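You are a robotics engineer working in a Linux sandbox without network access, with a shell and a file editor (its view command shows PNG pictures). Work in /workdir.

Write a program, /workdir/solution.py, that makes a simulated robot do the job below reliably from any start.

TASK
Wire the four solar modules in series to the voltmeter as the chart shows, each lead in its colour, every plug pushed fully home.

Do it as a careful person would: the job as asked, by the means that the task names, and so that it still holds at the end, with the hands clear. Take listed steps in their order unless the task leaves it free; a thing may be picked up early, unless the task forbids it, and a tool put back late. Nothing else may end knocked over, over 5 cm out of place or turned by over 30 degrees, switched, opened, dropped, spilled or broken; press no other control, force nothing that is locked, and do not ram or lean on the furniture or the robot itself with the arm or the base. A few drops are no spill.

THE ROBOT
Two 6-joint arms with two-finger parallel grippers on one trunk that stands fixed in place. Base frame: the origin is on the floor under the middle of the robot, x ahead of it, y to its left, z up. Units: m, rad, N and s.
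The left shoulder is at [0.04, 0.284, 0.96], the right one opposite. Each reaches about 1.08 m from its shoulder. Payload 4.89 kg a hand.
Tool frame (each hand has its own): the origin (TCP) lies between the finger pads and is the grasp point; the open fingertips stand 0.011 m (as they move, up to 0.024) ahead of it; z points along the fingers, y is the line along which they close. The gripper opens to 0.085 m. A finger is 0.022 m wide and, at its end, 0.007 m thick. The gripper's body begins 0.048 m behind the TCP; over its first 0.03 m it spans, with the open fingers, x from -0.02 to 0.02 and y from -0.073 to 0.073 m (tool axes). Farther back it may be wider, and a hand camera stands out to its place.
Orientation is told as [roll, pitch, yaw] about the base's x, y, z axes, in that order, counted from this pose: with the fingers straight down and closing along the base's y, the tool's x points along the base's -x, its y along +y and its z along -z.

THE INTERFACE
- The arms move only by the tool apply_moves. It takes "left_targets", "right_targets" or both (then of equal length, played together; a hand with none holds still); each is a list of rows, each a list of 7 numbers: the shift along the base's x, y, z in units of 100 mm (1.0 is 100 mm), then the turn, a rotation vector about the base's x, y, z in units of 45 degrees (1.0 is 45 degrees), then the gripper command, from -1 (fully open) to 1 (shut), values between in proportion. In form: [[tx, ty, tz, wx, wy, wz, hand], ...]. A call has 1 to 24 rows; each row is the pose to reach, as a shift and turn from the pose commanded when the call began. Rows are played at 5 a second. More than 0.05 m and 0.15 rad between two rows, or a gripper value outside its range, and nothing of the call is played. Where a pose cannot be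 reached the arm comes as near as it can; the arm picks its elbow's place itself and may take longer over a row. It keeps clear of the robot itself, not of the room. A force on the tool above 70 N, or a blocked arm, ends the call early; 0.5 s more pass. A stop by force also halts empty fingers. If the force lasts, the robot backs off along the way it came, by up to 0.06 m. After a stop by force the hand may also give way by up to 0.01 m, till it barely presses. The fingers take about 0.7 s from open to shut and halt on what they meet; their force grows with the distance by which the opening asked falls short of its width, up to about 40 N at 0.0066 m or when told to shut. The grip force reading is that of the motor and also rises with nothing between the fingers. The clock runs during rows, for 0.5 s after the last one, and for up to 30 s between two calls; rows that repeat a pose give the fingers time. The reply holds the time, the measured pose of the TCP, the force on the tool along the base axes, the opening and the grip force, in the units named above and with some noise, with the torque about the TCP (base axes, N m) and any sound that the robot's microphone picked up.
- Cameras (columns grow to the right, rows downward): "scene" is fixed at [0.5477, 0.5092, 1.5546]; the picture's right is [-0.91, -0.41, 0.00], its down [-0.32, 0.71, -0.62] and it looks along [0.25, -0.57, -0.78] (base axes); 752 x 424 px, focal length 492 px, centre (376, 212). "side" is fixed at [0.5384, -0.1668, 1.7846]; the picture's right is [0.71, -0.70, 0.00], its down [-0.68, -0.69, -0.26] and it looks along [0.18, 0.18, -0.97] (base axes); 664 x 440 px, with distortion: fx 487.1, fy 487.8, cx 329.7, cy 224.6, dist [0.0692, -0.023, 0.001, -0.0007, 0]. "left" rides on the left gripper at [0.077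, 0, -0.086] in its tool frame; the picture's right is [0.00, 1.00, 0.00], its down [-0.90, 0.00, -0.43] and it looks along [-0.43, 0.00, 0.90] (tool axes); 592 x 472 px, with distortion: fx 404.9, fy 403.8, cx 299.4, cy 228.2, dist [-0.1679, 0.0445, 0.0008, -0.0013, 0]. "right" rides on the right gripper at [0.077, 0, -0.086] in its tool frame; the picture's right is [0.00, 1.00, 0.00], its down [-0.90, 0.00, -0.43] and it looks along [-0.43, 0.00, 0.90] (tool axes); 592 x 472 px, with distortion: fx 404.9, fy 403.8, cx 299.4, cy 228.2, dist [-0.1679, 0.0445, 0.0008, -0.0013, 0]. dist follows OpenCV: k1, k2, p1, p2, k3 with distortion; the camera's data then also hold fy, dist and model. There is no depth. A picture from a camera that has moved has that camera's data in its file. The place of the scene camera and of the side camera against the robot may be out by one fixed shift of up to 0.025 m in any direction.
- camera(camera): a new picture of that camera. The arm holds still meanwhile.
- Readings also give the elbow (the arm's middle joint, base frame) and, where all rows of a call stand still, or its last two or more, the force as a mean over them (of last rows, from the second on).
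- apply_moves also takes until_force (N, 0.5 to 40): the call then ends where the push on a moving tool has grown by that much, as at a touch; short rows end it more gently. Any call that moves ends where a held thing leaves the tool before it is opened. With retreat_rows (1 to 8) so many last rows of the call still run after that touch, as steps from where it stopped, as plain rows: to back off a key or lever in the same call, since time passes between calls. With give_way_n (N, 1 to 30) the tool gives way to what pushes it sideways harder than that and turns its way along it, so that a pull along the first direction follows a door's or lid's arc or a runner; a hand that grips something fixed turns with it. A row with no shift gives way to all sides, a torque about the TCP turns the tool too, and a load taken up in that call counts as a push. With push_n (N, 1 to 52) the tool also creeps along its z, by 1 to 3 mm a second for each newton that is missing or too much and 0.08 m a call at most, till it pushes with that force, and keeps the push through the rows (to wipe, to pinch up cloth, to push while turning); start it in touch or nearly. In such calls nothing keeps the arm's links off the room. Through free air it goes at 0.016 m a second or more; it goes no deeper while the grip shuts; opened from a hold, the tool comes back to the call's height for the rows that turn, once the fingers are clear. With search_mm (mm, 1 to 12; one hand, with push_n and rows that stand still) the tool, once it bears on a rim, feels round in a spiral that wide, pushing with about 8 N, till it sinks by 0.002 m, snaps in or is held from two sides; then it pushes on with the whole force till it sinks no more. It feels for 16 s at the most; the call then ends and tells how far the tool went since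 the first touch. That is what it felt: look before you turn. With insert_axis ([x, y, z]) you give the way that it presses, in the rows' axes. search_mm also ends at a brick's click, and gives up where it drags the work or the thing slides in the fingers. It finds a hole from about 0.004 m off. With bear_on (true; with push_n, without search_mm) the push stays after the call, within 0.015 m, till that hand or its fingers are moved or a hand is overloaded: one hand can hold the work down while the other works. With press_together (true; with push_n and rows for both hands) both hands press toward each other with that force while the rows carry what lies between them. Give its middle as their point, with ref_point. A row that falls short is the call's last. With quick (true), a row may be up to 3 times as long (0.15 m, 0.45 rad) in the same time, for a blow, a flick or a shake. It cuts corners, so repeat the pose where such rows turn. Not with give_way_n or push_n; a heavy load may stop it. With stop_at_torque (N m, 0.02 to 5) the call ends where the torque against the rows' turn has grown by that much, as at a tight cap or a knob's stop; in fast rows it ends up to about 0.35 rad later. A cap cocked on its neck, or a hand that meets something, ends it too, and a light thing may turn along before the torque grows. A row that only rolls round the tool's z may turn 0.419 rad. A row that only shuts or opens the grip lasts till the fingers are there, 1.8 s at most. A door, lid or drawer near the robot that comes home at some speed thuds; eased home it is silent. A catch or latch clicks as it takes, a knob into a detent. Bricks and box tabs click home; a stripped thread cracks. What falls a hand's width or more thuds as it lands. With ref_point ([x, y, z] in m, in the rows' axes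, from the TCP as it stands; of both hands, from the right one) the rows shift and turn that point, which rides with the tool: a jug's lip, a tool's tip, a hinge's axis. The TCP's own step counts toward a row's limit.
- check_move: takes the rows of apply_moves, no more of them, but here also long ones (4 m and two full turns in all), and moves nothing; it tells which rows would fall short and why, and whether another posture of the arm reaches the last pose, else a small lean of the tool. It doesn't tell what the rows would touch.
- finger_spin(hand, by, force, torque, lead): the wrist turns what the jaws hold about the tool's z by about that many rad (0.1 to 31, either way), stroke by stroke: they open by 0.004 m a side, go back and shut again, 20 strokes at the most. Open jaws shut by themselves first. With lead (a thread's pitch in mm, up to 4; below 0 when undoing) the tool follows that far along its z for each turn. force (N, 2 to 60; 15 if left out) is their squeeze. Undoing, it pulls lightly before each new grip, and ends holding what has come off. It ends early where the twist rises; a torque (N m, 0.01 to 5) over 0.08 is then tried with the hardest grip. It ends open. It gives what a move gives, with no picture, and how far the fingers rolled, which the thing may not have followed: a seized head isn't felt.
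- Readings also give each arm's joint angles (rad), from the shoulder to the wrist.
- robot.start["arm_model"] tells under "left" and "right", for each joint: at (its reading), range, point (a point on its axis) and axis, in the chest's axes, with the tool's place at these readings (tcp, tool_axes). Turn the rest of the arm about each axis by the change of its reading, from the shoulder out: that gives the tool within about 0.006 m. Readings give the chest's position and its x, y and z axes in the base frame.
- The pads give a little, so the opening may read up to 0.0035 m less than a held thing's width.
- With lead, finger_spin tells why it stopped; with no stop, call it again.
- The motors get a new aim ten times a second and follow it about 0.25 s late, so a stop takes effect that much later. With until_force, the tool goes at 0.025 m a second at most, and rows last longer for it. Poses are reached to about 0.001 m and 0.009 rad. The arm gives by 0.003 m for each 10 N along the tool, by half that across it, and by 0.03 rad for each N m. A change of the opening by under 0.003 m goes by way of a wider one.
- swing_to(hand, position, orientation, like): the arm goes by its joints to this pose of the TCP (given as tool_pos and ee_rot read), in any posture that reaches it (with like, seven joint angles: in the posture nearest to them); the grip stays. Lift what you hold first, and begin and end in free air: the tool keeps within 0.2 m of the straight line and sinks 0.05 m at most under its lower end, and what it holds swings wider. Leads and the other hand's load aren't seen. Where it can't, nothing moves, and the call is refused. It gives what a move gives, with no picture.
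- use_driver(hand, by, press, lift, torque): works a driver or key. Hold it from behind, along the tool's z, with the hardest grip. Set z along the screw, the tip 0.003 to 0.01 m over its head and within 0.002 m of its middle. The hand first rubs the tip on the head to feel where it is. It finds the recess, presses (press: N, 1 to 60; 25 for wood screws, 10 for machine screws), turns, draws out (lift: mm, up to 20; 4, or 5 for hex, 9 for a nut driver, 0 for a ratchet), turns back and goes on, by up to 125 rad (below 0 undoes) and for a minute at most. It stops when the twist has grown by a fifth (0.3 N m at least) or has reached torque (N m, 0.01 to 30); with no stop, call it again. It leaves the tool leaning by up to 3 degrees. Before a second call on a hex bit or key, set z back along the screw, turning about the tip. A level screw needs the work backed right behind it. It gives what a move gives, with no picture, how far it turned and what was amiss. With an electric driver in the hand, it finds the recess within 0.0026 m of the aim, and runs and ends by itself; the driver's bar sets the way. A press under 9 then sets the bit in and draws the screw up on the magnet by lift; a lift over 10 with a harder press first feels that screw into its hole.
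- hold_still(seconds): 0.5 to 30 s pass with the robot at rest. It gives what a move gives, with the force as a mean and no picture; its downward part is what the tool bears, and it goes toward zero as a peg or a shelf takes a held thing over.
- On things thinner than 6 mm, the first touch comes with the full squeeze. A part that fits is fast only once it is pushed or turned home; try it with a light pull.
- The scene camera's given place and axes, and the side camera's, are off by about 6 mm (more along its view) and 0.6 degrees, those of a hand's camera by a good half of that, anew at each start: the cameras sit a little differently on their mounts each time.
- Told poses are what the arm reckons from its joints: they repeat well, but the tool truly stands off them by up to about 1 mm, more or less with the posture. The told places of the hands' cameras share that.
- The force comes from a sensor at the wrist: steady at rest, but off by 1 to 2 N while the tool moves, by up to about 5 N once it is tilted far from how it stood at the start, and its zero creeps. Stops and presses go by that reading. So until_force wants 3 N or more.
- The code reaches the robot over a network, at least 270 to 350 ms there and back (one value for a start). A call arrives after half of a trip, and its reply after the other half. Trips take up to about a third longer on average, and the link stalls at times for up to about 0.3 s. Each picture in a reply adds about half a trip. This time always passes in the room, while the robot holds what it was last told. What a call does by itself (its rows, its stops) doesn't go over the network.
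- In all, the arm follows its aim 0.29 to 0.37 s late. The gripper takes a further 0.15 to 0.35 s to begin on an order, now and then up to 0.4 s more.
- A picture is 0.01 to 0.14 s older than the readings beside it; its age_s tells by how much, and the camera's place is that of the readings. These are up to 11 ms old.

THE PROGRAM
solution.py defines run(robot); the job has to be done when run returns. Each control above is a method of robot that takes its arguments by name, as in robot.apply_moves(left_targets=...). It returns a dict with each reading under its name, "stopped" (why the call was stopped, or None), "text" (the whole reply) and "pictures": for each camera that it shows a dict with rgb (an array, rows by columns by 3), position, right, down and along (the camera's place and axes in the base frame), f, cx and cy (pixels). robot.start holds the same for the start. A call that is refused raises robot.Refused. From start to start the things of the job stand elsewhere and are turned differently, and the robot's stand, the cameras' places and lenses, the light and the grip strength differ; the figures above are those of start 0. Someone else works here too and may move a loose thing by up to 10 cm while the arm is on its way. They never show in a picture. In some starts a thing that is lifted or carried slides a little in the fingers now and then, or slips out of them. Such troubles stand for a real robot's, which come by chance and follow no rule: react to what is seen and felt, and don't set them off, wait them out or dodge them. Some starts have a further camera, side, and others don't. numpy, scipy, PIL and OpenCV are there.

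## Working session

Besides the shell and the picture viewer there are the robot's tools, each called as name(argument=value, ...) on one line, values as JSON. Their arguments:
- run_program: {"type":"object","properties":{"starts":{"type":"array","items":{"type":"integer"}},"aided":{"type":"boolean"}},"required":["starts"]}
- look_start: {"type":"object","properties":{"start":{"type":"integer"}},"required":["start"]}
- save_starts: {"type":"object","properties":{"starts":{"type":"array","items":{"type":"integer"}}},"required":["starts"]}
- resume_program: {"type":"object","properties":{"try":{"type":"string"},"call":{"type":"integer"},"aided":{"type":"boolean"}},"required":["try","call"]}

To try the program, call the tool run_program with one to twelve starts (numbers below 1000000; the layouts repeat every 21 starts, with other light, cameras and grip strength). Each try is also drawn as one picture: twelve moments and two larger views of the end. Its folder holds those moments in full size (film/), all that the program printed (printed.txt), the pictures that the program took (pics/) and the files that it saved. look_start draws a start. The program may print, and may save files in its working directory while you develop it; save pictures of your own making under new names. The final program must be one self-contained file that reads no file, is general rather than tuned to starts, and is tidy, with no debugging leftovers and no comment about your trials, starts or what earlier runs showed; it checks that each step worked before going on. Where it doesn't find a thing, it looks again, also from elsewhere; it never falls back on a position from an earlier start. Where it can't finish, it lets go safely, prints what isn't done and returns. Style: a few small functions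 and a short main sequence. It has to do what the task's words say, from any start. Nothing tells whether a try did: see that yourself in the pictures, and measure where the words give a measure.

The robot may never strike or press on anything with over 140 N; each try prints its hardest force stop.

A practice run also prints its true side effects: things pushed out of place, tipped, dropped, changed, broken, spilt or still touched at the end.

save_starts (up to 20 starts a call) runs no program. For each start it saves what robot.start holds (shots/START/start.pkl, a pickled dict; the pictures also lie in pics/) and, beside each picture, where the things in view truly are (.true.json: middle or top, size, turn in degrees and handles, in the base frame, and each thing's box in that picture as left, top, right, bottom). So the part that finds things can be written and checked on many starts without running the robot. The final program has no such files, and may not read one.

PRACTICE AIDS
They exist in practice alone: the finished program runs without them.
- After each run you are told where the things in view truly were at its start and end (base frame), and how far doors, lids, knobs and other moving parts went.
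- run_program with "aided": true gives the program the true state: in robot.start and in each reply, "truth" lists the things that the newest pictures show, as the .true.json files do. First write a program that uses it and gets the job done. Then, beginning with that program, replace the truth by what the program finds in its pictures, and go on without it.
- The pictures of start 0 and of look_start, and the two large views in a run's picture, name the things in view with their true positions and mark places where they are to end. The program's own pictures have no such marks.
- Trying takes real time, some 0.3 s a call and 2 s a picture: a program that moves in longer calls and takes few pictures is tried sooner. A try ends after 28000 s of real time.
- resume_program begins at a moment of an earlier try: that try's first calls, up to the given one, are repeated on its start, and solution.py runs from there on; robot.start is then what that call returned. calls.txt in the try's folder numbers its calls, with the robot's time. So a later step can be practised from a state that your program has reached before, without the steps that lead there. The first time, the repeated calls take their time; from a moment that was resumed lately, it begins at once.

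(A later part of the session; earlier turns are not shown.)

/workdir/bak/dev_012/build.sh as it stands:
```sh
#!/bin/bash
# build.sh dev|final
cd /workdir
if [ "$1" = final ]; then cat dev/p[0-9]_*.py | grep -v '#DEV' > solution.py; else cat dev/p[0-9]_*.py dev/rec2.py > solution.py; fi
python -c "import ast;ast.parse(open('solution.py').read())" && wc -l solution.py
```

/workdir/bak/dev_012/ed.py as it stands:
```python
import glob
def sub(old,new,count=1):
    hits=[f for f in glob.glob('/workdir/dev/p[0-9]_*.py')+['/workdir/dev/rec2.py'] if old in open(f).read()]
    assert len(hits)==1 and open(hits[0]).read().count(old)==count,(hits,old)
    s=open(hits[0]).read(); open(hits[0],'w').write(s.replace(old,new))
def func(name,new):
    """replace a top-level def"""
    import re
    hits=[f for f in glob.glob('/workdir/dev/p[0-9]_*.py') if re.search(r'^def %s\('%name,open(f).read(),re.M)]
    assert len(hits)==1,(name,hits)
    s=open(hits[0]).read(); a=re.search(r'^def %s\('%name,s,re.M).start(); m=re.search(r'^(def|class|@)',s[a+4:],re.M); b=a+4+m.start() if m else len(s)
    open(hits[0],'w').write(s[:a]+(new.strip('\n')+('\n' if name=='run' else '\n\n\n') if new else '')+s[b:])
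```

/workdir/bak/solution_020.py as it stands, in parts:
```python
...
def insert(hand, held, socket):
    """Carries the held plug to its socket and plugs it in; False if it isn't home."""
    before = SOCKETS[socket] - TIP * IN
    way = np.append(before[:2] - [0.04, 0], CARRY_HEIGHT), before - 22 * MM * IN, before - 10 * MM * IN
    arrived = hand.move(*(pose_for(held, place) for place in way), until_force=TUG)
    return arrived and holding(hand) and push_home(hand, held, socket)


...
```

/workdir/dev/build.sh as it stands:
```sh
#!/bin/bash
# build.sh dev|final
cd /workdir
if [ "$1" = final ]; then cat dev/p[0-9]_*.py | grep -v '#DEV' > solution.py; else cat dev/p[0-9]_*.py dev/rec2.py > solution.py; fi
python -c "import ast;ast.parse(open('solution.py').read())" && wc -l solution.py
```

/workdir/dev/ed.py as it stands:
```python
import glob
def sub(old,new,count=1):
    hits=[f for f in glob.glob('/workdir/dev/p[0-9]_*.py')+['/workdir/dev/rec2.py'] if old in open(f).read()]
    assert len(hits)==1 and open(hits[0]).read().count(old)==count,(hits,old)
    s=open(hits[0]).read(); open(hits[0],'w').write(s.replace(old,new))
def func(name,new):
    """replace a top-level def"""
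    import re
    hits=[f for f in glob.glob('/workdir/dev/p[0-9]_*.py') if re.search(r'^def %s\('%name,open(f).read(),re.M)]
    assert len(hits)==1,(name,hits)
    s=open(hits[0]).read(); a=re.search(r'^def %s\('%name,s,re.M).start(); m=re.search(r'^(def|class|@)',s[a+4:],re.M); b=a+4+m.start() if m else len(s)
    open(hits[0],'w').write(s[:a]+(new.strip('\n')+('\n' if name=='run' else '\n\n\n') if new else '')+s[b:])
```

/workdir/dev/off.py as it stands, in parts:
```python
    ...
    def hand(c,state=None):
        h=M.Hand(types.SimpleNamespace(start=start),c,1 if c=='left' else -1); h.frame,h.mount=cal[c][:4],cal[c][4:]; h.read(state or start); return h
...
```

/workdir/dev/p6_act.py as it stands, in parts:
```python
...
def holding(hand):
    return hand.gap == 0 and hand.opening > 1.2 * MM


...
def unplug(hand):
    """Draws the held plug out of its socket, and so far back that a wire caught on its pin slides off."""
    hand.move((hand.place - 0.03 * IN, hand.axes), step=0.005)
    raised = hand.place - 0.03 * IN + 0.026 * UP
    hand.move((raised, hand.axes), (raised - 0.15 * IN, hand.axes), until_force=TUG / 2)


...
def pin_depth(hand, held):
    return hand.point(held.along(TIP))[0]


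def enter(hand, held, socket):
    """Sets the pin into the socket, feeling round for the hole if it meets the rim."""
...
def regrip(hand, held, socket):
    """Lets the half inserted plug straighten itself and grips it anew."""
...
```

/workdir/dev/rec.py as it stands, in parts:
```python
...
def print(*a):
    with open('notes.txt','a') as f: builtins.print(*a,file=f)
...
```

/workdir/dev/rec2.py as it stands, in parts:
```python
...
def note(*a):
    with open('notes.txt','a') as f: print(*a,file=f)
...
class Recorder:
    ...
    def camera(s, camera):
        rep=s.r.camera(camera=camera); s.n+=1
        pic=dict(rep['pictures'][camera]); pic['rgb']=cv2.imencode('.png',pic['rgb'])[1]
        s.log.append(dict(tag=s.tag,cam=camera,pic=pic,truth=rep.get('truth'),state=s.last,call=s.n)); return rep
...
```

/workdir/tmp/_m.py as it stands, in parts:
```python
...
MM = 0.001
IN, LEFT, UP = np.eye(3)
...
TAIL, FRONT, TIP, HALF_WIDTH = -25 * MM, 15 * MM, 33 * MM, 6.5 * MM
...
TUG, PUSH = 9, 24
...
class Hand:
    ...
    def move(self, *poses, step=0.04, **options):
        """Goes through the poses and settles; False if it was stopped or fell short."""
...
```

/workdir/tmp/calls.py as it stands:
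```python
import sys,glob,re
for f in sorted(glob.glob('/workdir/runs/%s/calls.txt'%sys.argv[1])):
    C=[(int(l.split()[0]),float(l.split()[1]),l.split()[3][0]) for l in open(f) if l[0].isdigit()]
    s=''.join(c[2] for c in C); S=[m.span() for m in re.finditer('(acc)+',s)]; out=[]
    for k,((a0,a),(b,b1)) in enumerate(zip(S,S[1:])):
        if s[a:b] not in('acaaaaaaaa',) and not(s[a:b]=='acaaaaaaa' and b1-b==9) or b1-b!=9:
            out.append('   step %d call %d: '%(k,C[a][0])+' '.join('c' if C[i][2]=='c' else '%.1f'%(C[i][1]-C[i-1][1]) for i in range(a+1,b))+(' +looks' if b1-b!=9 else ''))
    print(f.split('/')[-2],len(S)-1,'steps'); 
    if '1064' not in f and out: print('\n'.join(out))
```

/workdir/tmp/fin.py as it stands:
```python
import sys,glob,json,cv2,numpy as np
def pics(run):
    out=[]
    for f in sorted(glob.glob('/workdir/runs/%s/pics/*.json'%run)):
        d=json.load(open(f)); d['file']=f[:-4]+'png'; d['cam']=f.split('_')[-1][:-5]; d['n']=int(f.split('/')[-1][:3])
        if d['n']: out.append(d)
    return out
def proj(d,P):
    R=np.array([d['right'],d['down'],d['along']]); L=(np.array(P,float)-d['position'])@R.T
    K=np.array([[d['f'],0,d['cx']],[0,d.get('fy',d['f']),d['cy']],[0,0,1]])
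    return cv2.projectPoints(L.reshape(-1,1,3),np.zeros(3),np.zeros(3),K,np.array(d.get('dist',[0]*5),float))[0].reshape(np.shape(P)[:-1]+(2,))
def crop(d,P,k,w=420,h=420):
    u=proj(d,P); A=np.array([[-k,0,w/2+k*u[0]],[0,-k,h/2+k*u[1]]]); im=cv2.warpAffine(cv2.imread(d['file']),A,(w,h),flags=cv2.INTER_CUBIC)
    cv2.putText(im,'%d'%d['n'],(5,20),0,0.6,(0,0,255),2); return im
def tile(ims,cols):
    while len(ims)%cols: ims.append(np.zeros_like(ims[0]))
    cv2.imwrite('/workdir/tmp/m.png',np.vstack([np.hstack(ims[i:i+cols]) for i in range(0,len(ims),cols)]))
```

View /workdir/tmp/m.png

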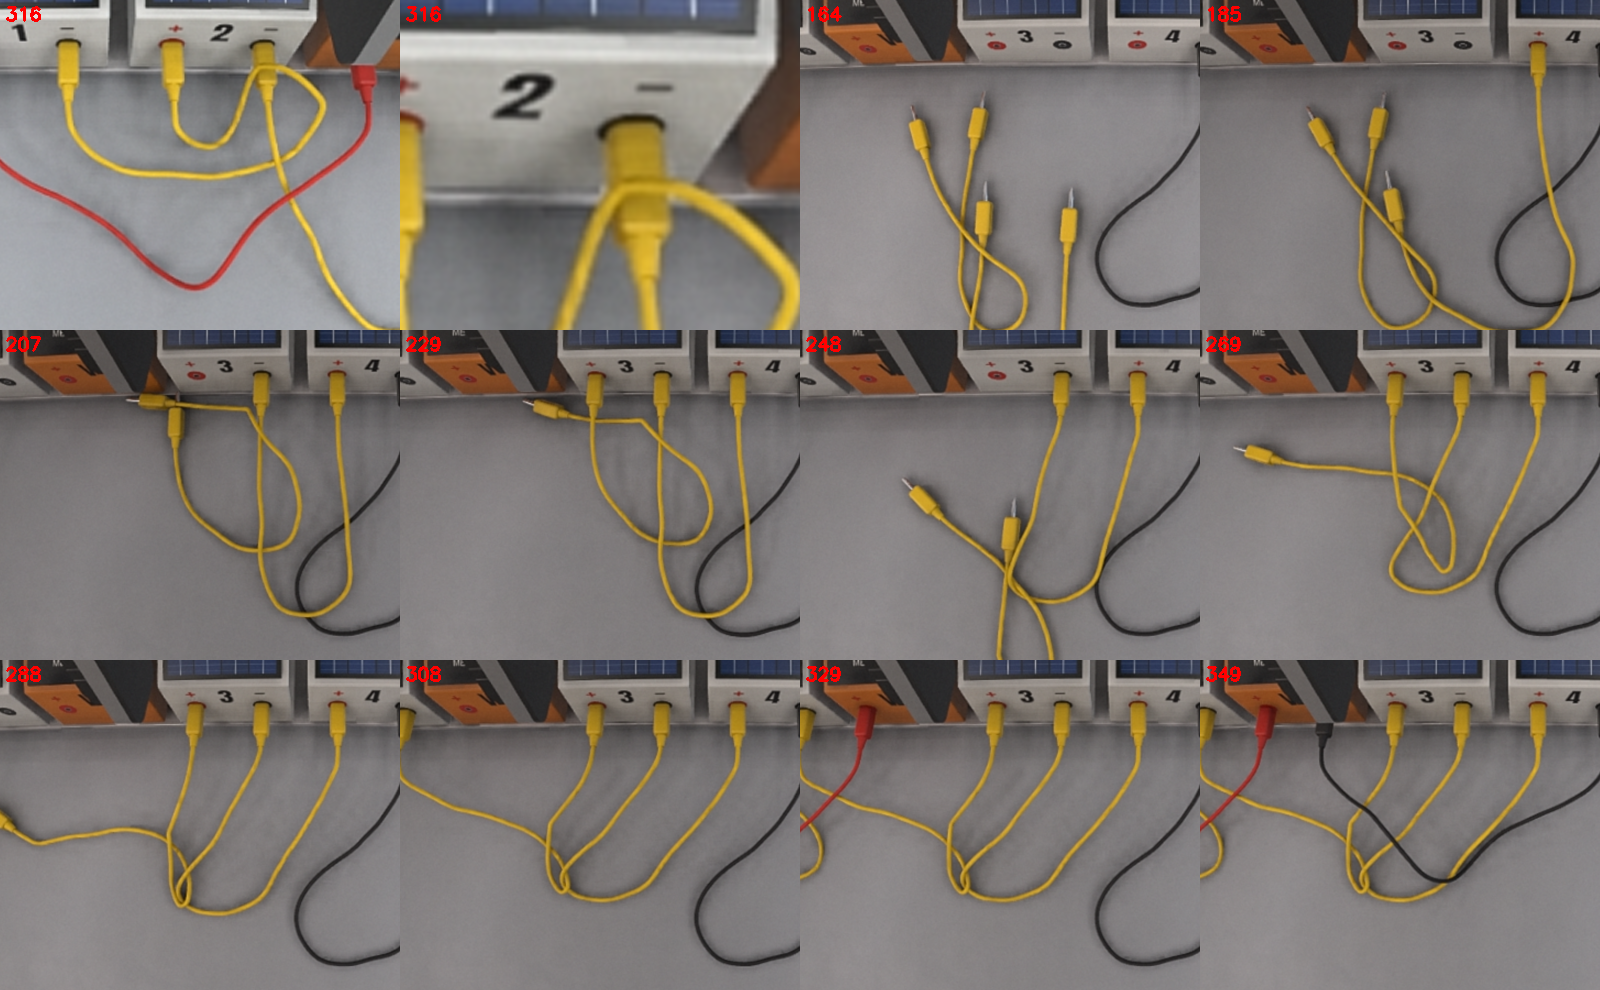

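run_program(starts=[8400,8403,8405,8408,8409,8410,8412,8415,8417,8418,8404,8414])

```text
start 8400: the program ran to its end; ended at 693 s after 235 calls; force stops 0; side effects: none; picture: runs/021_start8400/film.png
truly, at the start (base frame, m): red lead middle [0.682, 0.244, 0.743]; red plug middle [0.806, 0.274, 0.746], turned -95.0 degrees; red plug middle [0.8, 0.194, 0.746], turned -95.0 degrees; yellow lead middle [0.64, 0.044, 0.743]; yellow plug middle [0.735, 0.13, 0.746], turned -66.0 degrees; yellow plug middle [0.767, 0.056, 0.746], turned -66.0 degrees; yellow lead middle [0.716, -0.122, 0.743]; yellow plug middle [0.797, -0.023, 0.746], turned -58.0 degrees; yellow plug middle [0.84, -0.091, 0.746], turned -58.0 degrees; yellow lead middle [0.707, -0.237, 0.743]; yellow plug middle [0.819, -0.176, 0.746], turned -80.0 degrees; yellow plug middle [0.833, -0.254, 0.746], turned -80.0 degrees; black lead middle [0.744, -0.39, 0.743]; black plug middle [0.865, -0.351, 0.746], turned -91.0 degrees; black plug middle [0.864, -0.431, 0.746], turned -91.0 degrees
truly, at the end (base frame, m): red lead middle [0.796, 0.132, 0.769]; red plug middle [0.886, 0.0, 0.782], turned -90.0 degrees; red plug middle [0.886, 0.254, 0.782], turned -90.0 degrees; yellow lead middle [0.774, 0.129, 0.762]; yellow plug middle [0.886, 0.194, 0.782], turned -90.0 degrees; yellow plug middle [0.886, 0.127, 0.782], turned -90.0 degrees; yellow lead middle [0.775, -0.031, 0.761]; yellow plug middle [0.886, 0.067, 0.782], turned -90.0 degrees; yellow plug middle [0.886, -0.127, 0.782], turned -90.0 degrees; yellow lead middle [0.773, -0.191, 0.761]; yellow plug middle [0.886, -0.187, 0.782], turned -90.0 degrees; yellow plug middle [0.886, -0.254, 0.782], turned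 -90.0 degrees; black lead middle [0.792, -0.192, 0.77]; black plug middle [0.886, -0.314, 0.782], turned -90.0 degrees; black plug middle [0.886, -0.06, 0.782], turned -90.0 degrees

start 8403: the program ran to its end; ended at 712 s after 235 calls; force stops 0; side effects: none; picture: runs/021_start8403/film.png
truly, at the start (base frame, m): red lead middle [0.706, 0.301, 0.743]; red plug middle [0.825, 0.346, 0.746], turned -88.0 degrees; red plug middle [0.829, 0.266, 0.746], turned -88.0 degrees; yellow lead middle [0.632, 0.071, 0.743]; yellow plug middle [0.749, 0.114, 0.746], turned -87.0 degrees; yellow plug middle [0.757, 0.035, 0.746], turned -93.0 degrees; yellow lead middle [0.701, -0.02, 0.743]; yellow plug middle [0.83, -0.017, 0.746], turned -109.0 degrees; yellow plug middle [0.805, -0.093, 0.746], turned -107.0 degrees; yellow lead middle [0.674, -0.136, 0.743]; yellow plug middle [0.802, -0.141, 0.746], turned -110.0 degrees; yellow plug middle [0.774, -0.216, 0.746], turned -110.0 degrees; black lead middle [0.743, -0.281, 0.743]; black plug middle [0.863, -0.235, 0.746], turned -87.0 degrees; black plug middle [0.866, -0.315, 0.746], turned -87.0 degrees
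truly, at the end (base frame, m): red lead middle [0.792, 0.128, 0.771]; red plug middle [0.886, 0.0, 0.782], turned -90.0 degrees; red plug middle [0.886, 0.254, 0.782], turned -90.0 degrees; yellow lead middle [0.768, 0.155, 0.76]; yellow plug middle [0.886, 0.194, 0.782], turned -90.0 degrees; yellow plug middle [0.886, 0.127, 0.782], turned -90.0 degrees; yellow lead middle [0.774, -0.031, 0.761]; yellow plug middle [0.886, 0.067, 0.782], turned -90.0 degrees; yellow plug middle [0.886, -0.127, 0.782], turned -90.0 degrees; yellow lead middle [0.773, -0.192, 0.761]; yellow plug middle [0.886, -0.187, 0.782], turned -90.0 degrees; yellow plug middle [0.886, -0.254, 0.782], turned -90.0 degrees; black lead middle [0.792, -0.192, 0.77]; black plug middle [0.886, -0.314, 0.782], turned -90.0 degrees; black plug middle [0.886, -0.06, 0.782], turned -90.0 degrees

start 8405: the program ran to its end; ended at 637 s after 217 calls; force stops 0; side effects: none; picture: runs/021_start8405/film.png
truly, at the start (base frame, m): red lead middle [0.712, 0.144, 0.743]; red plug middle [0.799, 0.238, 0.746], turned -61.0 degrees; red plug middle [0.837, 0.168, 0.746], turned -61.0 degrees; yellow lead middle [0.739, 0.028, 0.743]; yellow plug middle [0.857, 0.078, 0.746], turned -85.0 degrees; yellow plug middle [0.864, -0.002, 0.746], turned -85.0 degrees; yellow lead middle [0.739, -0.064, 0.743]; yellow plug middle [0.866, -0.049, 0.746], turned -102.0 degrees; yellow plug middle [0.85, -0.127, 0.746], turned -102.0 degrees; yellow lead middle [0.685, -0.189, 0.743]; yellow plug middle [0.812, -0.208, 0.746], turned -116.0 degrees; yellow plug middle [0.776, -0.279, 0.746], turned -116.0 degrees; black lead middle [0.664, -0.472, 0.743]; black plug middle [0.782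, -0.422, 0.746], turned -85.0 degrees; black plug middle [0.788, -0.501, 0.746], turned -85.0 degrees
truly, at the end (base frame, m): red lead middle [0.795, 0.031, 0.77]; red plug middle [0.886, -0.1, 0.782], turned -90.0 degrees; red plug middle [0.886, 0.154, 0.782], turned -90.0 degrees; yellow lead middle [0.774, 0.028, 0.762]; yellow plug middle [0.886, 0.094, 0.782], turned -90.0 degrees; yellow plug middle [0.886, 0.027, 0.782], turned -90.0 degrees; yellow lead middle [0.774, -0.129, 0.761]; yellow plug middle [0.886, -0.033, 0.782], turned -90.0 degrees; yellow plug middle [0.886, -0.227, 0.782], turned -90.0 degrees; yellow lead middle [0.767, -0.317, 0.76]; yellow plug middle [0.886, -0.287, 0.782], turned -90.0 degrees; yellow plug middle [0.886, -0.354, 0.782], turned -90.0 degrees; black lead middle [0.794, -0.288, 0.771]; black plug middle [0.886, -0.414, 0.782], turned -90.0 degrees; black plug middle [0.886, -0.16, 0.782], turned -90.0 degrees

start 8408: the program ran to its end; ended at 654 s after 221 calls; force stops 0; side effects: none; picture: runs/021_start8408/film.png
truly, at the start (base frame, m): red lead middle [0.73, 0.266, 0.743]; red plug middle [0.818, 0.358, 0.746], turned -62.0 degrees; red plug middle [0.856, 0.288, 0.746], turned -62.0 degrees; yellow lead middle [0.635, 0.044, 0.743]; yellow plug middle [0.762, 0.048, 0.746], turned -106.0 degrees; yellow plug middle [0.74, -0.029, 0.746], turned -107.0 degrees; yellow lead middle [0.734, 0.05, 0.743]; yellow plug middle [0.859, 0.076, 0.746], turned -96.0 degrees; yellow plug middle [0.851, -0.003, 0.746], turned -96.0 degrees; yellow lead middle [0.7, -0.171, 0.743]; yellow plug middle [0.814, -0.113, 0.746], turned -81.0 degrees; yellow plug middle [0.826, -0.192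, 0.746], turned -81.0 degrees; black lead middle [0.737, -0.336, 0.743]; black plug middle [0.862, -0.309, 0.746], turned -96.0 degrees; black plug middle [0.853, -0.389, 0.746], turned -96.0 degrees
truly, at the end (base frame, m): red lead middle [0.797, 0.132, 0.769]; red plug middle [0.886, 0.0, 0.782], turned -90.0 degrees; red plug middle [0.886, 0.254, 0.782], turned -90.0 degrees; yellow lead middle [0.775, -0.03, 0.76]; yellow plug middle [0.886, 0.067, 0.782], turned -90.0 degrees; yellow plug middle [0.886, -0.127, 0.782], turned -90.0 degrees; yellow lead middle [0.774, 0.129, 0.761]; yellow plug middle [0.886, 0.194, 0.782], turned -90.0 degrees; yellow plug middle [0.886, 0.127, 0.782], turned -90.0 degrees; yellow lead middle [0.77, -0.198, 0.76]; yellow plug middle [0.886, -0.187, 0.782], turned -90.0 degrees; yellow plug middle [0.886, -0.254, 0.782], turned -90.0 degrees; black lead middle [0.79, -0.192, 0.774]; black plug middle [0.886, -0.314, 0.782], turned -90.0 degrees; black plug middle [0.886, -0.06, 0.782], turned -90.0 degrees

start 8409: the program ran to its end; ended at 724 s after 233 calls; force stops 0; side effects: none; picture: runs/021_start8409/film.png
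truly, at the start (base frame, m): red lead middle [0.725, 0.236, 0.743]; red plug middle [0.799, 0.341, 0.746], turned -55.0 degrees; red plug middle [0.846, 0.276, 0.746], turned -54.0 degrees; yellow lead middle [0.688, 0.188, 0.744]; yellow plug middle [0.812, 0.156, 0.747], turned -121.0 degrees; yellow plug middle [0.773, 0.094, 0.746], turned -121.0 degrees; yellow lead middle [0.718, 0.061, 0.743]; yellow plug middle [0.844, 0.036, 0.746], turned -119.0 degrees; yellow plug middle [0.804, -0.034, 0.746], turned -120.0 degrees; yellow lead middle [0.6, -0.111, 0.742]; yellow plug middle [0.71, -0.045, 0.746], turned -77.0 degrees; yellow plug middle [0.727, -0.123, 0.746], turned -77.0 degrees; black lead middle [0.612, -0.355, 0.742]; black plug middle [0.714, -0.279, 0.746], turned -71.0 degrees; black plug middle [0.739, -0.355, 0.746], turned -71.0 degrees
truly, at the end (base frame, m): red lead middle [0.797, 0.13, 0.769]; red plug middle [0.886, 0.0, 0.782], turned -90.0 degrees; red plug middle [0.886, 0.254, 0.782], turned -90.0 degrees; yellow lead middle [0.776, 0.124, 0.762]; yellow plug middle [0.886, 0.194, 0.782], turned -90.0 degrees; yellow plug middle [0.886, 0.127, 0.782], turned -90.0 degrees; yellow lead middle [0.775, -0.029, 0.76]; yellow plug middle [0.886, 0.067, 0.782], turned -90.0 degrees; yellow plug middle [0.886, -0.127, 0.782], turned -90.0 degrees; yellow lead middle [0.783, -0.175, 0.763]; yellow plug middle [0.886, -0.187, 0.782], turned -90.0 degrees; yellow plug middle [0.886, -0.254, 0.782], turned -90.0 degrees; black lead middle [0.797, -0.186, 0.768]; black plug middle [0.886, -0.314, 0.782], turned -90.0 degrees; black plug middle [0.886, -0.06, 0.782], turned -90.0 degrees

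start 8410: the program ran to its end; ended at 692 s after 235 calls; force stops 0; side effects: none; picture: runs/021_start8410/film.png
truly, at the start (base frame, m): red lead middle [0.681, 0.18, 0.743]; red plug middle [0.756, 0.283, 0.746], turned -54.0 degrees; red plug middle [0.803, 0.218, 0.746], turned -54.0 degrees; yellow lead middle [0.693, 0.074, 0.743]; yellow plug middle [0.808, 0.129, 0.746], turned -83.0 degrees; yellow plug middle [0.818, 0.049, 0.746], turned -83.0 degrees; yellow lead middle [0.724, -0.098, 0.743]; yellow plug middle [0.812, -0.005, 0.746], turned -62.0 degrees; yellow plug middle [0.85, -0.075, 0.746], turned -62.0 degrees; yellow lead middle [0.685, -0.216, 0.743]; yellow plug middle [0.797, -0.152, 0.746], turned -79.0 degrees; yellow plug middle [0.812, -0.231, 0.746], turned -79.0 degrees; black lead middle [0.633, -0.337, 0.743]; black plug middle [0.748, -0.282, 0.746], turned -83.0 degrees; black plug middle [0.758, -0.361, 0.746], turned -83.0 degrees
truly, at the end (base frame, m): red lead middle [0.795, 0.126, 0.768]; red plug middle [0.886, 0.0, 0.782], turned -90.0 degrees; red plug middle [0.886, 0.254, 0.782], turned -90.0 degrees; yellow lead middle [0.781, 0.117, 0.762]; yellow plug middle [0.886, 0.194, 0.782], turned -90.0 degrees; yellow plug middle [0.886, 0.127, 0.782], turned -90.0 degrees; yellow lead middle [0.774, -0.031, 0.761]; yellow plug middle [0.886, 0.067, 0.782], turned -90.0 degrees; yellow plug middle [0.886, -0.127, 0.782], turned -90.0 degrees; yellow lead middle [0.773, -0.19, 0.761]; yellow plug middle [0.886, -0.187, 0.782], turned -90.0 degrees; yellow plug middle [0.886, -0.254, 0.782], turned -90.0 degrees; black lead middle [0.792, -0.192, 0.77]; black plug middle [0.886, -0.314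, 0.782], turned -90.0 degrees; black plug middle [0.886, -0.06, 0.782], turned -90.0 degrees

start 8412: the program ran to its end; ended at 666 s after 217 calls; force stops 0; side effects: none; picture: runs/021_start8412/film.png
truly, at the start (base frame, m): red lead middle [0.743, 0.325, 0.743]; red plug middle [0.87, 0.313, 0.746], turned -114.0 degrees; red plug middle [0.838, 0.24, 0.746], turned -114.0 degrees; yellow lead middle [0.726, -0.004, 0.743]; yellow plug middle [0.841, 0.054, 0.746], turned -82.0 degrees; yellow plug middle [0.852, -0.025, 0.746], turned -82.0 degrees; yellow lead middle [0.687, -0.034, 0.743]; yellow plug middle [0.808, 0.009, 0.746], turned -88.0 degrees; yellow plug middle [0.81, -0.071, 0.746], turned -88.0 degrees; yellow lead middle [0.663, -0.132, 0.743]; yellow plug middle [0.79, -0.152, 0.746], turned -117.0 degrees; yellow plug middle [0.753, -0.223, 0.746], turned -117.0 degrees; black lead middle [0.677, -0.354, 0.743]; black plug middle [0.798, -0.312, 0.746], turned -89.0 degrees; black plug middle [0.799, -0.392, 0.746], turned -89.0 degrees
truly, at the end (base frame, m): red lead middle [0.792, 0.127, 0.771]; red plug middle [0.886, 0.0, 0.782], turned -90.0 degrees; red plug middle [0.886, 0.254, 0.782], turned -90.0 degrees; yellow lead middle [0.768, 0.154, 0.76]; yellow plug middle [0.886, 0.194, 0.782], turned -90.0 degrees; yellow plug middle [0.886, 0.127, 0.782], turned -90.0 degrees; yellow lead middle [0.774, -0.031, 0.761]; yellow plug middle [0.886, 0.067, 0.782], turned -90.0 degrees; yellow plug middle [0.886, -0.127, 0.782], turned -90.0 degrees; yellow lead middle [0.772, -0.194, 0.761]; yellow plug middle [0.886, -0.187, 0.782], turned -90.0 degrees; yellow plug middle [0.886, -0.254,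 0.782], turned -90.0 degrees; black lead middle [0.792, -0.193, 0.771]; black plug middle [0.886, -0.314, 0.782], turned -90.0 degrees; black plug middle [0.886, -0.06, 0.782], turned -90.0 degrees

start 8415: the program ran to its end; ended at 719 s after 235 calls; force stops 0; side effects: none; picture: runs/021_start8415/film.png
truly, at the start (base frame, m): red lead middle [0.699, 0.323, 0.743]; red plug middle [0.824, 0.349, 0.746], turned -97.0 degrees; red plug middle [0.815, 0.269, 0.746], turned -97.0 degrees; yellow lead middle [0.713, 0.147, 0.743]; yellow plug middle [0.814, 0.226, 0.746], turned -70.0 degrees; yellow plug middle [0.841, 0.151, 0.746], turned -70.0 degrees; yellow lead middle [0.704, -0.002, 0.743]; yellow plug middle [0.798, 0.085, 0.746], turned -65.0 degrees; yellow plug middle [0.831, 0.013, 0.746], turned -65.0 degrees; yellow lead middle [0.619, -0.029, 0.743]; yellow plug middle [0.731, 0.035, 0.747], turned -80.0 degrees; yellow plug middle [0.745, -0.045, 0.746], turned -74.0 degrees; black lead middle [0.733, -0.231, 0.743]; black plug middle [0.858, -0.205, 0.746], turned -97.0 degrees; black plug middle [0.849, -0.284, 0.746], turned -97.0 degrees
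truly, at the end (base frame, m): red lead middle [0.79, 0.182, 0.775]; red plug middle [0.886, 0.05, 0.782], turned -90.0 degrees; red plug middle [0.886, 0.304, 0.782], turned -90.0 degrees; yellow lead middle [0.77, 0.188, 0.761]; yellow plug middle [0.886, 0.244, 0.782], turned -90.0 degrees; yellow plug middle [0.886, 0.177, 0.782], turned -90.0 degrees; yellow lead middle [0.774, 0.02, 0.761]; yellow plug middle [0.886, 0.117, 0.782], turned -90.0 degrees; yellow plug middle [0.886, -0.077, 0.782], turned -90.0 degrees; yellow lead middle [0.77, -0.148, 0.76]; yellow plug middle [0.886, -0.137, 0.782], turned -90.0 degrees; yellow plug middle [0.886, -0.204, 0.782], turned -90.0 degrees; black lead middle [0.79, -0.141, 0.775]; black plug middle [0.886, -0.264, 0.782], turned -90.0 degrees; black plug middle [0.886, -0.01, 0.782], turned -90.0 degrees

start 8417: the program ran to its end; ended at 715 s after 235 calls; force stops 0; side effects: none; picture: runs/021_start8417/film.png
truly, at the start (base frame, m): red lead middle [0.728, 0.208, 0.743]; red plug middle [0.822, 0.294, 0.746], turned -66.0 degrees; red plug middle [0.855, 0.221, 0.746], turned -66.0 degrees; yellow lead middle [0.695, 0.053, 0.743]; yellow plug middle [0.781, 0.149, 0.746], turned -57.0 degrees; yellow plug middle [0.819, 0.079, 0.746], turned -62.0 degrees; yellow lead middle [0.671, -0.069, 0.743]; yellow plug middle [0.792, -0.018, 0.746], turned -82.0 degrees; yellow plug middle [0.791, -0.095, 0.746], turned -88.0 degrees; yellow lead middle [0.684, -0.204, 0.743]; yellow plug middle [0.795, -0.14, 0.746], turned -78.0 degrees; yellow plug middle [0.811, -0.218, 0.746], turned -78.0 degrees; black lead middle [0.754, -0.447, 0.743]; black plug middle [0.835, -0.348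, 0.746], turned -57.0 degrees; black plug middle [0.878, -0.415, 0.746], turned -57.0 degrees
truly, at the end (base frame, m): red lead middle [0.797, 0.132, 0.769]; red plug middle [0.886, 0.0, 0.782], turned -90.0 degrees; red plug middle [0.886, 0.254, 0.782], turned -90.0 degrees; yellow lead middle [0.774, 0.129, 0.762]; yellow plug middle [0.886, 0.194, 0.782], turned -90.0 degrees; yellow plug middle [0.886, 0.127, 0.782], turned -90.0 degrees; yellow lead middle [0.774, -0.03, 0.761]; yellow plug middle [0.886, 0.067, 0.782], turned -90.0 degrees; yellow plug middle [0.886, -0.127, 0.782], turned -90.0 degrees; yellow lead middle [0.77, -0.197, 0.761]; yellow plug middle [0.886, -0.187, 0.782], turned -90.0 degrees; yellow plug middle [0.886, -0.254, 0.782], turned -90.0 degrees; black lead middle [0.79, -0.192, 0.774]; black plug middle [0.886, -0.314, 0.782], turned -90.0 degrees; black plug middle [0.886, -0.06, 0.782], turned -90.0 degrees

start 8418: the program ran to its end; ended at 710 s after 235 calls; force stops 0; side effects: none; picture: runs/021_start8418/film.png
truly, at the start (base frame, m): red lead middle [0.636, 0.117, 0.744]; red plug middle [0.705, 0.226, 0.746], turned -53.0 degrees; red plug middle [0.753, 0.162, 0.746], turned -53.0 degrees; yellow lead middle [0.663, 0.024, 0.744]; yellow plug middle [0.768, 0.086, 0.746], turned -77.0 degrees; yellow plug middle [0.794, 0.017, 0.746], turned -78.0 degrees; yellow lead middle [0.704, -0.131, 0.743]; yellow plug middle [0.792, -0.038, 0.746], turned -62.0 degrees; yellow plug middle [0.83, -0.109, 0.746], turned -61.0 degrees; yellow lead middle [0.628, -0.219, 0.743]; yellow plug middle [0.735, -0.15, 0.747], turned -74.0 degrees; yellow plug middle [0.755, -0.227, 0.746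], turned -76.0 degrees; black lead middle [0.729, -0.414, 0.743]; black plug middle [0.851, -0.378, 0.746], turned -92.0 degrees; black plug middle [0.849, -0.458, 0.746], turned -92.0 degrees
truly, at the end (base frame, m): red lead middle [0.793, 0.075, 0.773]; red plug middle [0.886, -0.05, 0.782], turned -90.0 degrees; red plug middle [0.886, 0.204, 0.782], turned -90.0 degrees; yellow lead middle [0.767, 0.106, 0.762]; yellow plug middle [0.886, 0.144, 0.782], turned -90.0 degrees; yellow plug middle [0.886, 0.077, 0.782], turned -90.0 degrees; yellow lead middle [0.774, -0.081, 0.761]; yellow plug middle [0.886, 0.017, 0.782], turned -90.0 degrees; yellow plug middle [0.886, -0.177, 0.782], turned -90.0 degrees; yellow lead middle [0.77, -0.248, 0.76]; yellow plug middle [0.886, -0.237, 0.782], turned -90.0 degrees; yellow plug middle [0.886, -0.304, 0.782], turned -90.0 degrees; black lead middle [0.79, -0.242, 0.775]; black plug middle [0.886, -0.364, 0.782], turned -90.0 degrees; black plug middle [0.886, -0.11, 0.782], turned -90.0 degrees

start 8404: the program ran to its end; ended at 782 s after 258 calls; force stops 0; side effects: none; picture: runs/021_start8404/film.png
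truly, at the start (base frame, m): red lead middle [0.599, 0.258, 0.742]; red plug middle [0.723, 0.288, 0.746], turned -95.0 degrees; red plug middle [0.716, 0.208, 0.746], turned -95.0 degrees; yellow lead middle [0.696, 0.1, 0.743]; yellow plug middle [0.823, 0.121, 0.746], turned -99.0 degrees; yellow plug middle [0.81, 0.042, 0.746], turned -99.0 degrees; yellow lead middle [0.718, -0.144, 0.743]; yellow plug middle [0.84, -0.106, 0.746], turned -92.0 degrees; yellow plug middle [0.839, -0.186, 0.746], turned -91.0 degrees; yellow lead middle [0.625, -0.149, 0.743]; yellow plug middle [0.749, -0.117, 0.747], turned -92.0 degrees; yellow plug middle [0.744, -0.195, 0.746], turned -93.0 degrees; black lead middle [0.671, -0.262, 0.743]; black plug middle [0.795, -0.294, 0.746], turned -123.0 degrees; black plug middle [0.752, -0.362, 0.746], turned -123.0 degrees
truly, at the end (base frame, m): red lead middle [0.789, 0.12, 0.766]; red plug middle [0.886, 0.0, 0.782], turned -90.0 degrees; red plug middle [0.886, 0.254, 0.782], turned -90.0 degrees; yellow lead middle [0.785, 0.125, 0.761]; yellow plug middle [0.886, 0.194, 0.782], turned -90.0 degrees; yellow plug middle [0.886, 0.127, 0.782], turned -90.0 degrees; yellow lead middle [0.777, -0.05, 0.768]; yellow plug middle [0.886, -0.127, 0.782], turned -126.0 degrees; yellow plug middle [0.886, 0.067, 0.782], turned 70.0 degrees; yellow lead middle [0.78, -0.179, 0.763]; yellow plug middle [0.886, -0.187, 0.782], turned -90.0 degrees; yellow plug middle [0.886, -0.254, 0.782], turned -90.0 degrees; black lead middle [0.792, -0.188, 0.77]; black plug middle [0.886, -0.314, 0.782], turned -90.0 degrees; black plug middle [0.886, -0.06, 0.782], turned -90.0 degrees

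start 8414: the program ran to its end; ended at 822 s after 257 calls; force stops 0; side effects: none; picture: runs/021_start8414/film.png
truly, at the start (base frame, m): red lead middle [0.652, 0.332, 0.743]; red plug middle [0.775, 0.364, 0.746], turned -94.0 degrees; red plug middle [0.77, 0.284, 0.746], turned -94.0 degrees; yellow lead middle [0.622, 0.041, 0.744]; yellow plug middle [0.745, 0.081, 0.746], turned -91.0 degrees; yellow plug middle [0.742, 0.003, 0.747], turned -88.0 degrees; yellow lead middle [0.698, 0.098, 0.743]; yellow plug middle [0.815, 0.16, 0.746], turned -80.0 degrees; yellow plug middle [0.819, 0.081, 0.746], turned -78.0 degrees; yellow lead middle [0.716, 0.009, 0.744]; yellow plug middle [0.839, -0.017, 0.746], turned -117.0 degrees; yellow plug middle [0.803, -0.086, 0.746], turned -121.0 degrees; black lead middle [0.675, -0.348, 0.743]; black plug middle [0.774, -0.268, 0.746], turned -69.0 degrees; black plug middle [0.802, -0.342, 0.746], turned -69.0 degrees
truly, at the end (base frame, m): red lead middle [0.792, 0.178, 0.771]; red plug middle [0.886, 0.05, 0.782], turned -90.0 degrees; red plug middle [0.886, 0.304, 0.782], turned -90.0 degrees; yellow lead middle [0.776, 0.033, 0.761]; yellow plug middle [0.885, 0.117, 0.782], turned -90.0 degrees; yellow plug middle [0.886, -0.077, 0.782], turned -90.0 degrees; yellow lead middle [0.781, 0.167, 0.762]; yellow plug middle [0.886, 0.244, 0.782], turned -90.0 degrees; yellow plug middle [0.886, 0.177, 0.782], turned -90.0 degrees; yellow lead middle [0.773, -0.142, 0.761]; yellow plug middle [0.886, -0.137, 0.782], turned -90.0 degrees; yellow plug middle [0.886, -0.204, 0.782], turned -90.0 degrees; black lead middle [0.792, -0.141, 0.773]; black plug middle [0.886, -0.264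, 0.782], turned -90.0 degrees; black plug middle [0.886, -0.01, 0.782], turned -90.0 degrees
```

```bash
cd /workdir && wc -c runs/021*/printed.txt | tail -1; python tmp/calls.py '021*'; cmp solution.py bak/solution_020.py && cmp solution.py runs/021_start8400/solution.py && echo same
```

```text
0 total
021_start8400 11 steps
021_start8403 11 steps
021_start8404 12 steps
   step 7 call 159: c 6.1 1.7 4.1 6.7 3.7 4.3 1.6 2.2 1.7 2.4 1.6 2.4
   step 9 call 201: c 5.9 1.6 4.0 8.2 3.2 6.7 2.6 1.4 2.2
021_start8405 10 steps
021_start8408 10 steps
   step 5 call 123: c 5.8 1.8 4.1 6.0 3.8 4.5 1.6 2.2 1.5 2.3 1.6 2.2
021_start8409 11 steps
   step 0 call 28: c 6.0 1.7 3.5 1.8 2.4
021_start8410 11 steps
021_start8412 10 steps
021_start8414 12 steps
   step 8 call 178: c 6.3 1.7 4.1 3.9 3.9 4.6 3.0 2.3 1.7 2.8 1.6 2.5
021_start8415 11 steps
021_start8417 11 steps
021_start8418 11 steps
same
```

```bash
cd /workdir && cat > solution.py <<'E'
import numpy as np
from scipy.spatial.transform import Rotation
def run(robot):
    def tell(what,s):
        A=Rotation.from_euler('xyz',s['left_ee_rot']).as_matrix()@np.diag([-1.,1,-1])
        T=[t for t in robot.camera(camera='left')['truth'] if t['name'].endswith('plug') and abs(t['centre'][1]-0.117)<0.01]
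        print(what,'corner',np.round(np.array(s['left_tool_pos'])+A@[-0.011,0,0.0237],4),s['left_ft_force'],s['left_opening'],[(t['centre'],t['yaw'],t['tilt']) for t in T])
    def go(dx,g,n=1,**k): return robot.apply_moves(left_targets=[[dx/100*min(i+1,n)/n,0,0,0,0,0,g] for i in range(n+2*(dx!=0))],**k)
    tell('after second push',robot.start)
    tell('open',go(0,0.5))
    tell('back',go(-3,0.5))
    tell('shut',go(0,1))
    tell('push 35',go(12,1,8,until_force=35))
    tell('open',go(0,0.5))
E
```

```text
(no output)
```

resume_program(try="021_start8414", call=189, aided=true)

```text
start 8414: the program ran to its end; ended at 616 s after 11 calls; force stops 0; side effects: none; picture: runs/022_start8414/film.png
truly, at the start (base frame, m): red lead middle [0.652, 0.332, 0.743]; red plug middle [0.775, 0.364, 0.746], turned -94.0 degrees; red plug middle [0.77, 0.284, 0.746], turned -94.0 degrees; yellow lead middle [0.622, 0.041, 0.744]; yellow plug middle [0.745, 0.081, 0.746], turned -91.0 degrees; yellow plug middle [0.742, 0.003, 0.747], turned -88.0 degrees; yellow lead middle [0.698, 0.098, 0.743]; yellow plug middle [0.815, 0.16, 0.746], turned -80.0 degrees; yellow plug middle [0.819, 0.081, 0.746], turned -78.0 degrees; yellow lead middle [0.716, 0.009, 0.744]; yellow plug middle [0.839, -0.017, 0.746], turned -117.0 degrees; yellow plug middle [0.803, -0.086, 0.746], turned -121.0 degrees; black lead middle [0.675, -0.348, 0.743]; black plug middle [0.774, -0.268, 0.746], turned -69.0 degrees; black plug middle [0.802, -0.342, 0.746], turned -69.0 degrees
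truly, at the end (base frame, m): red lead middle [0.736, 0.297, 0.752]; red plug middle [0.795, 0.385, 0.746], turned -68.0 degrees; red plug middle [0.886, 0.304, 0.782], turned -90.0 degrees; yellow lead middle [0.745, 0.067, 0.751]; yellow plug middle [0.886, 0.117, 0.782], turned -90.0 degrees; yellow plug middle [0.824, -0.051, 0.746], turned -116.0 degrees; yellow lead middle [0.779, 0.171, 0.762]; yellow plug middle [0.886, 0.244, 0.782], turned -90.0 degrees; yellow plug middle [0.886, 0.177, 0.782], turned -90.0 degrees; yellow lead middle [0.77, -0.15, 0.762]; yellow plug middle [0.886, -0.137, 0.782], turned -90.0 degrees; yellow plug middle [0.886, -0.204, 0.782], turned -90.0 degrees; black lead middle [0.749, -0.269, 0.751]; black plug middle [0.886, -0.264, 0.782], turned -90.0 degrees; black plug middle [0.829, -0.367, 0.746], turned -119.0 degrees; wiring chart middle [1.154, 0.014, 0.873], turned -92.0 degrees
after second push corner [0.8975 0.1176 0.7867] [-2.0, -2.0, 2.0] 0.0137 [([0.885, 0.117, 0.782], -92.0, 90)]
open corner [0.8973 0.1199 0.7856] [-1.0, 1.0, 0.0] 0.0213 [([0.885, 0.117, 0.782], -91.0, 90)]
back corner [0.8953 0.1202 0.7856] [0.6, 0.0, 0.1] 0.0213 [([0.885, 0.117, 0.782], -91.0, 90)]
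shut corner [0.8949 0.1176 0.7863] [0.9, -5.0, 0.8] 0.0137 [([0.885, 0.117, 0.782], -92.0, 90)]
push 35 corner [0.8964 0.1171 0.7859] [-33.1, -0.3, 4.4] 0.0133 [([0.886, 0.117, 0.782], -91.0, 89)]
open corner [0.8963 0.117  0.7858] [-0.2, 0.6, -0.2] 0.0209 [([0.886, 0.117, 0.782], -90.0, 90)]
```

```bash
cd /workdir && cp bak/solution_020.py solution.py; cat runs/022*/printed.txt; python - <<'E'
import sys; sys.path.insert(0,'/workdir/tmp')
from fin import *
ims=[]
P=[d for d in pics('021_start8414') if d['cam']=='left']; ims+=[crop(P[-2],[0.886,0.147,0.782],3,400,260)]
P=pics('021_start8404'); ims+=[crop(P[-4],[0.886,0.097,0.782],3,400,260),crop(P[-3],[0.886,-0.157,0.782],3,400,260)]
tile(ims,3)
E
```

```text
after second push corner [0.8975 0.1176 0.7867] [-2.0, -2.0, 2.0] 0.0137 [([0.885, 0.117, 0.782], -92.0, 90)]
open corner [0.8973 0.1199 0.7856] [-1.0, 1.0, 0.0] 0.0213 [([0.885, 0.117, 0.782], -91.0, 90)]
back corner [0.8953 0.1202 0.7856] [0.6, 0.0, 0.1] 0.0213 [([0.885, 0.117, 0.782], -91.0, 90)]
shut corner [0.8949 0.1176 0.7863] [0.9, -5.0, 0.8] 0.0137 [([0.885, 0.117, 0.782], -92.0, 90)]
push 35 corner [0.8964 0.1171 0.7859] [-33.1, -0.3, 4.4] 0.0133 [([0.886, 0.117, 0.782], -91.0, 89)]
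open corner [0.8963 0.117  0.7858] [-0.2, 0.6, -0.2] 0.0209 [([0.886, 0.117, 0.782], -90.0, 90)]
```

View /workdir/tmp/m.png

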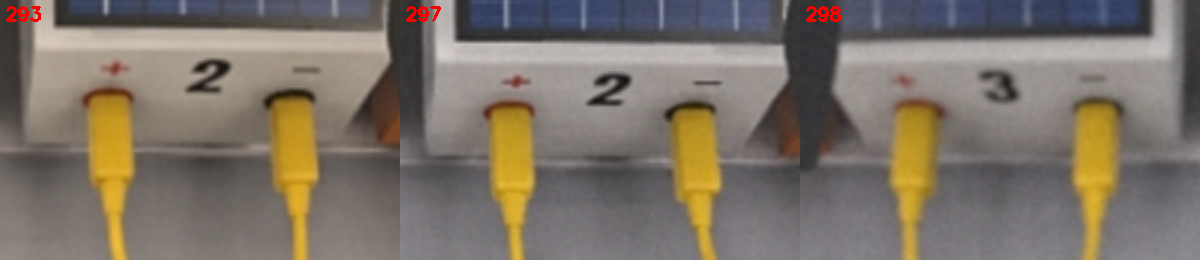

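```bash
cd /workdir && python - <<'E'
import sys; sys.path.insert(0,'dev')
from ed import sub, func
func('push_home','''
def snapped(hand):
    return hand.heard.rfind("snap") > hand.heard.rfind("pop")


def push_home(hand, held, socket):
    """Pushes the plug in until it snaps, with a new grip if it jams; if it won't go, draws it out and gives False."""
    hand.heard, was_in = "", False
    enter(hand, held, socket)
    for attempt in range(5):
        if pin_depth(hand, held) < 4 * MM or not holding(hand):
            break
        if attempt:
            regrip(hand, held, socket)
        beyond = hand.place + (30 * MM - pin_depth(hand, held)) * IN
        hand.move((beyond, hand.axes), step=0.0015, until_force=float(np.clip(PUSH + hand.force[0], 3, PUSH)))
        note("  push", np.round([pin_depth(hand, held) / MM, attempt], 1), hand.force.round(1), "snap" in hand.heard) #DEV
        # Fingers that meet the panel may leave the plug a little short, so it gets one more push.
        fingers_clear = pin_depth(hand, held) < TIP - FRONT + 3 * MM
        if snapped(hand) and (fingers_clear or was_in):
            return True
        was_in = snapped(hand)
    unplug(hand)
    return False
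''')
E
dev/build.sh final; cp solution.py bak/solution_023.py; awk 'length>120' solution.py
```

```text
889 solution.py
```

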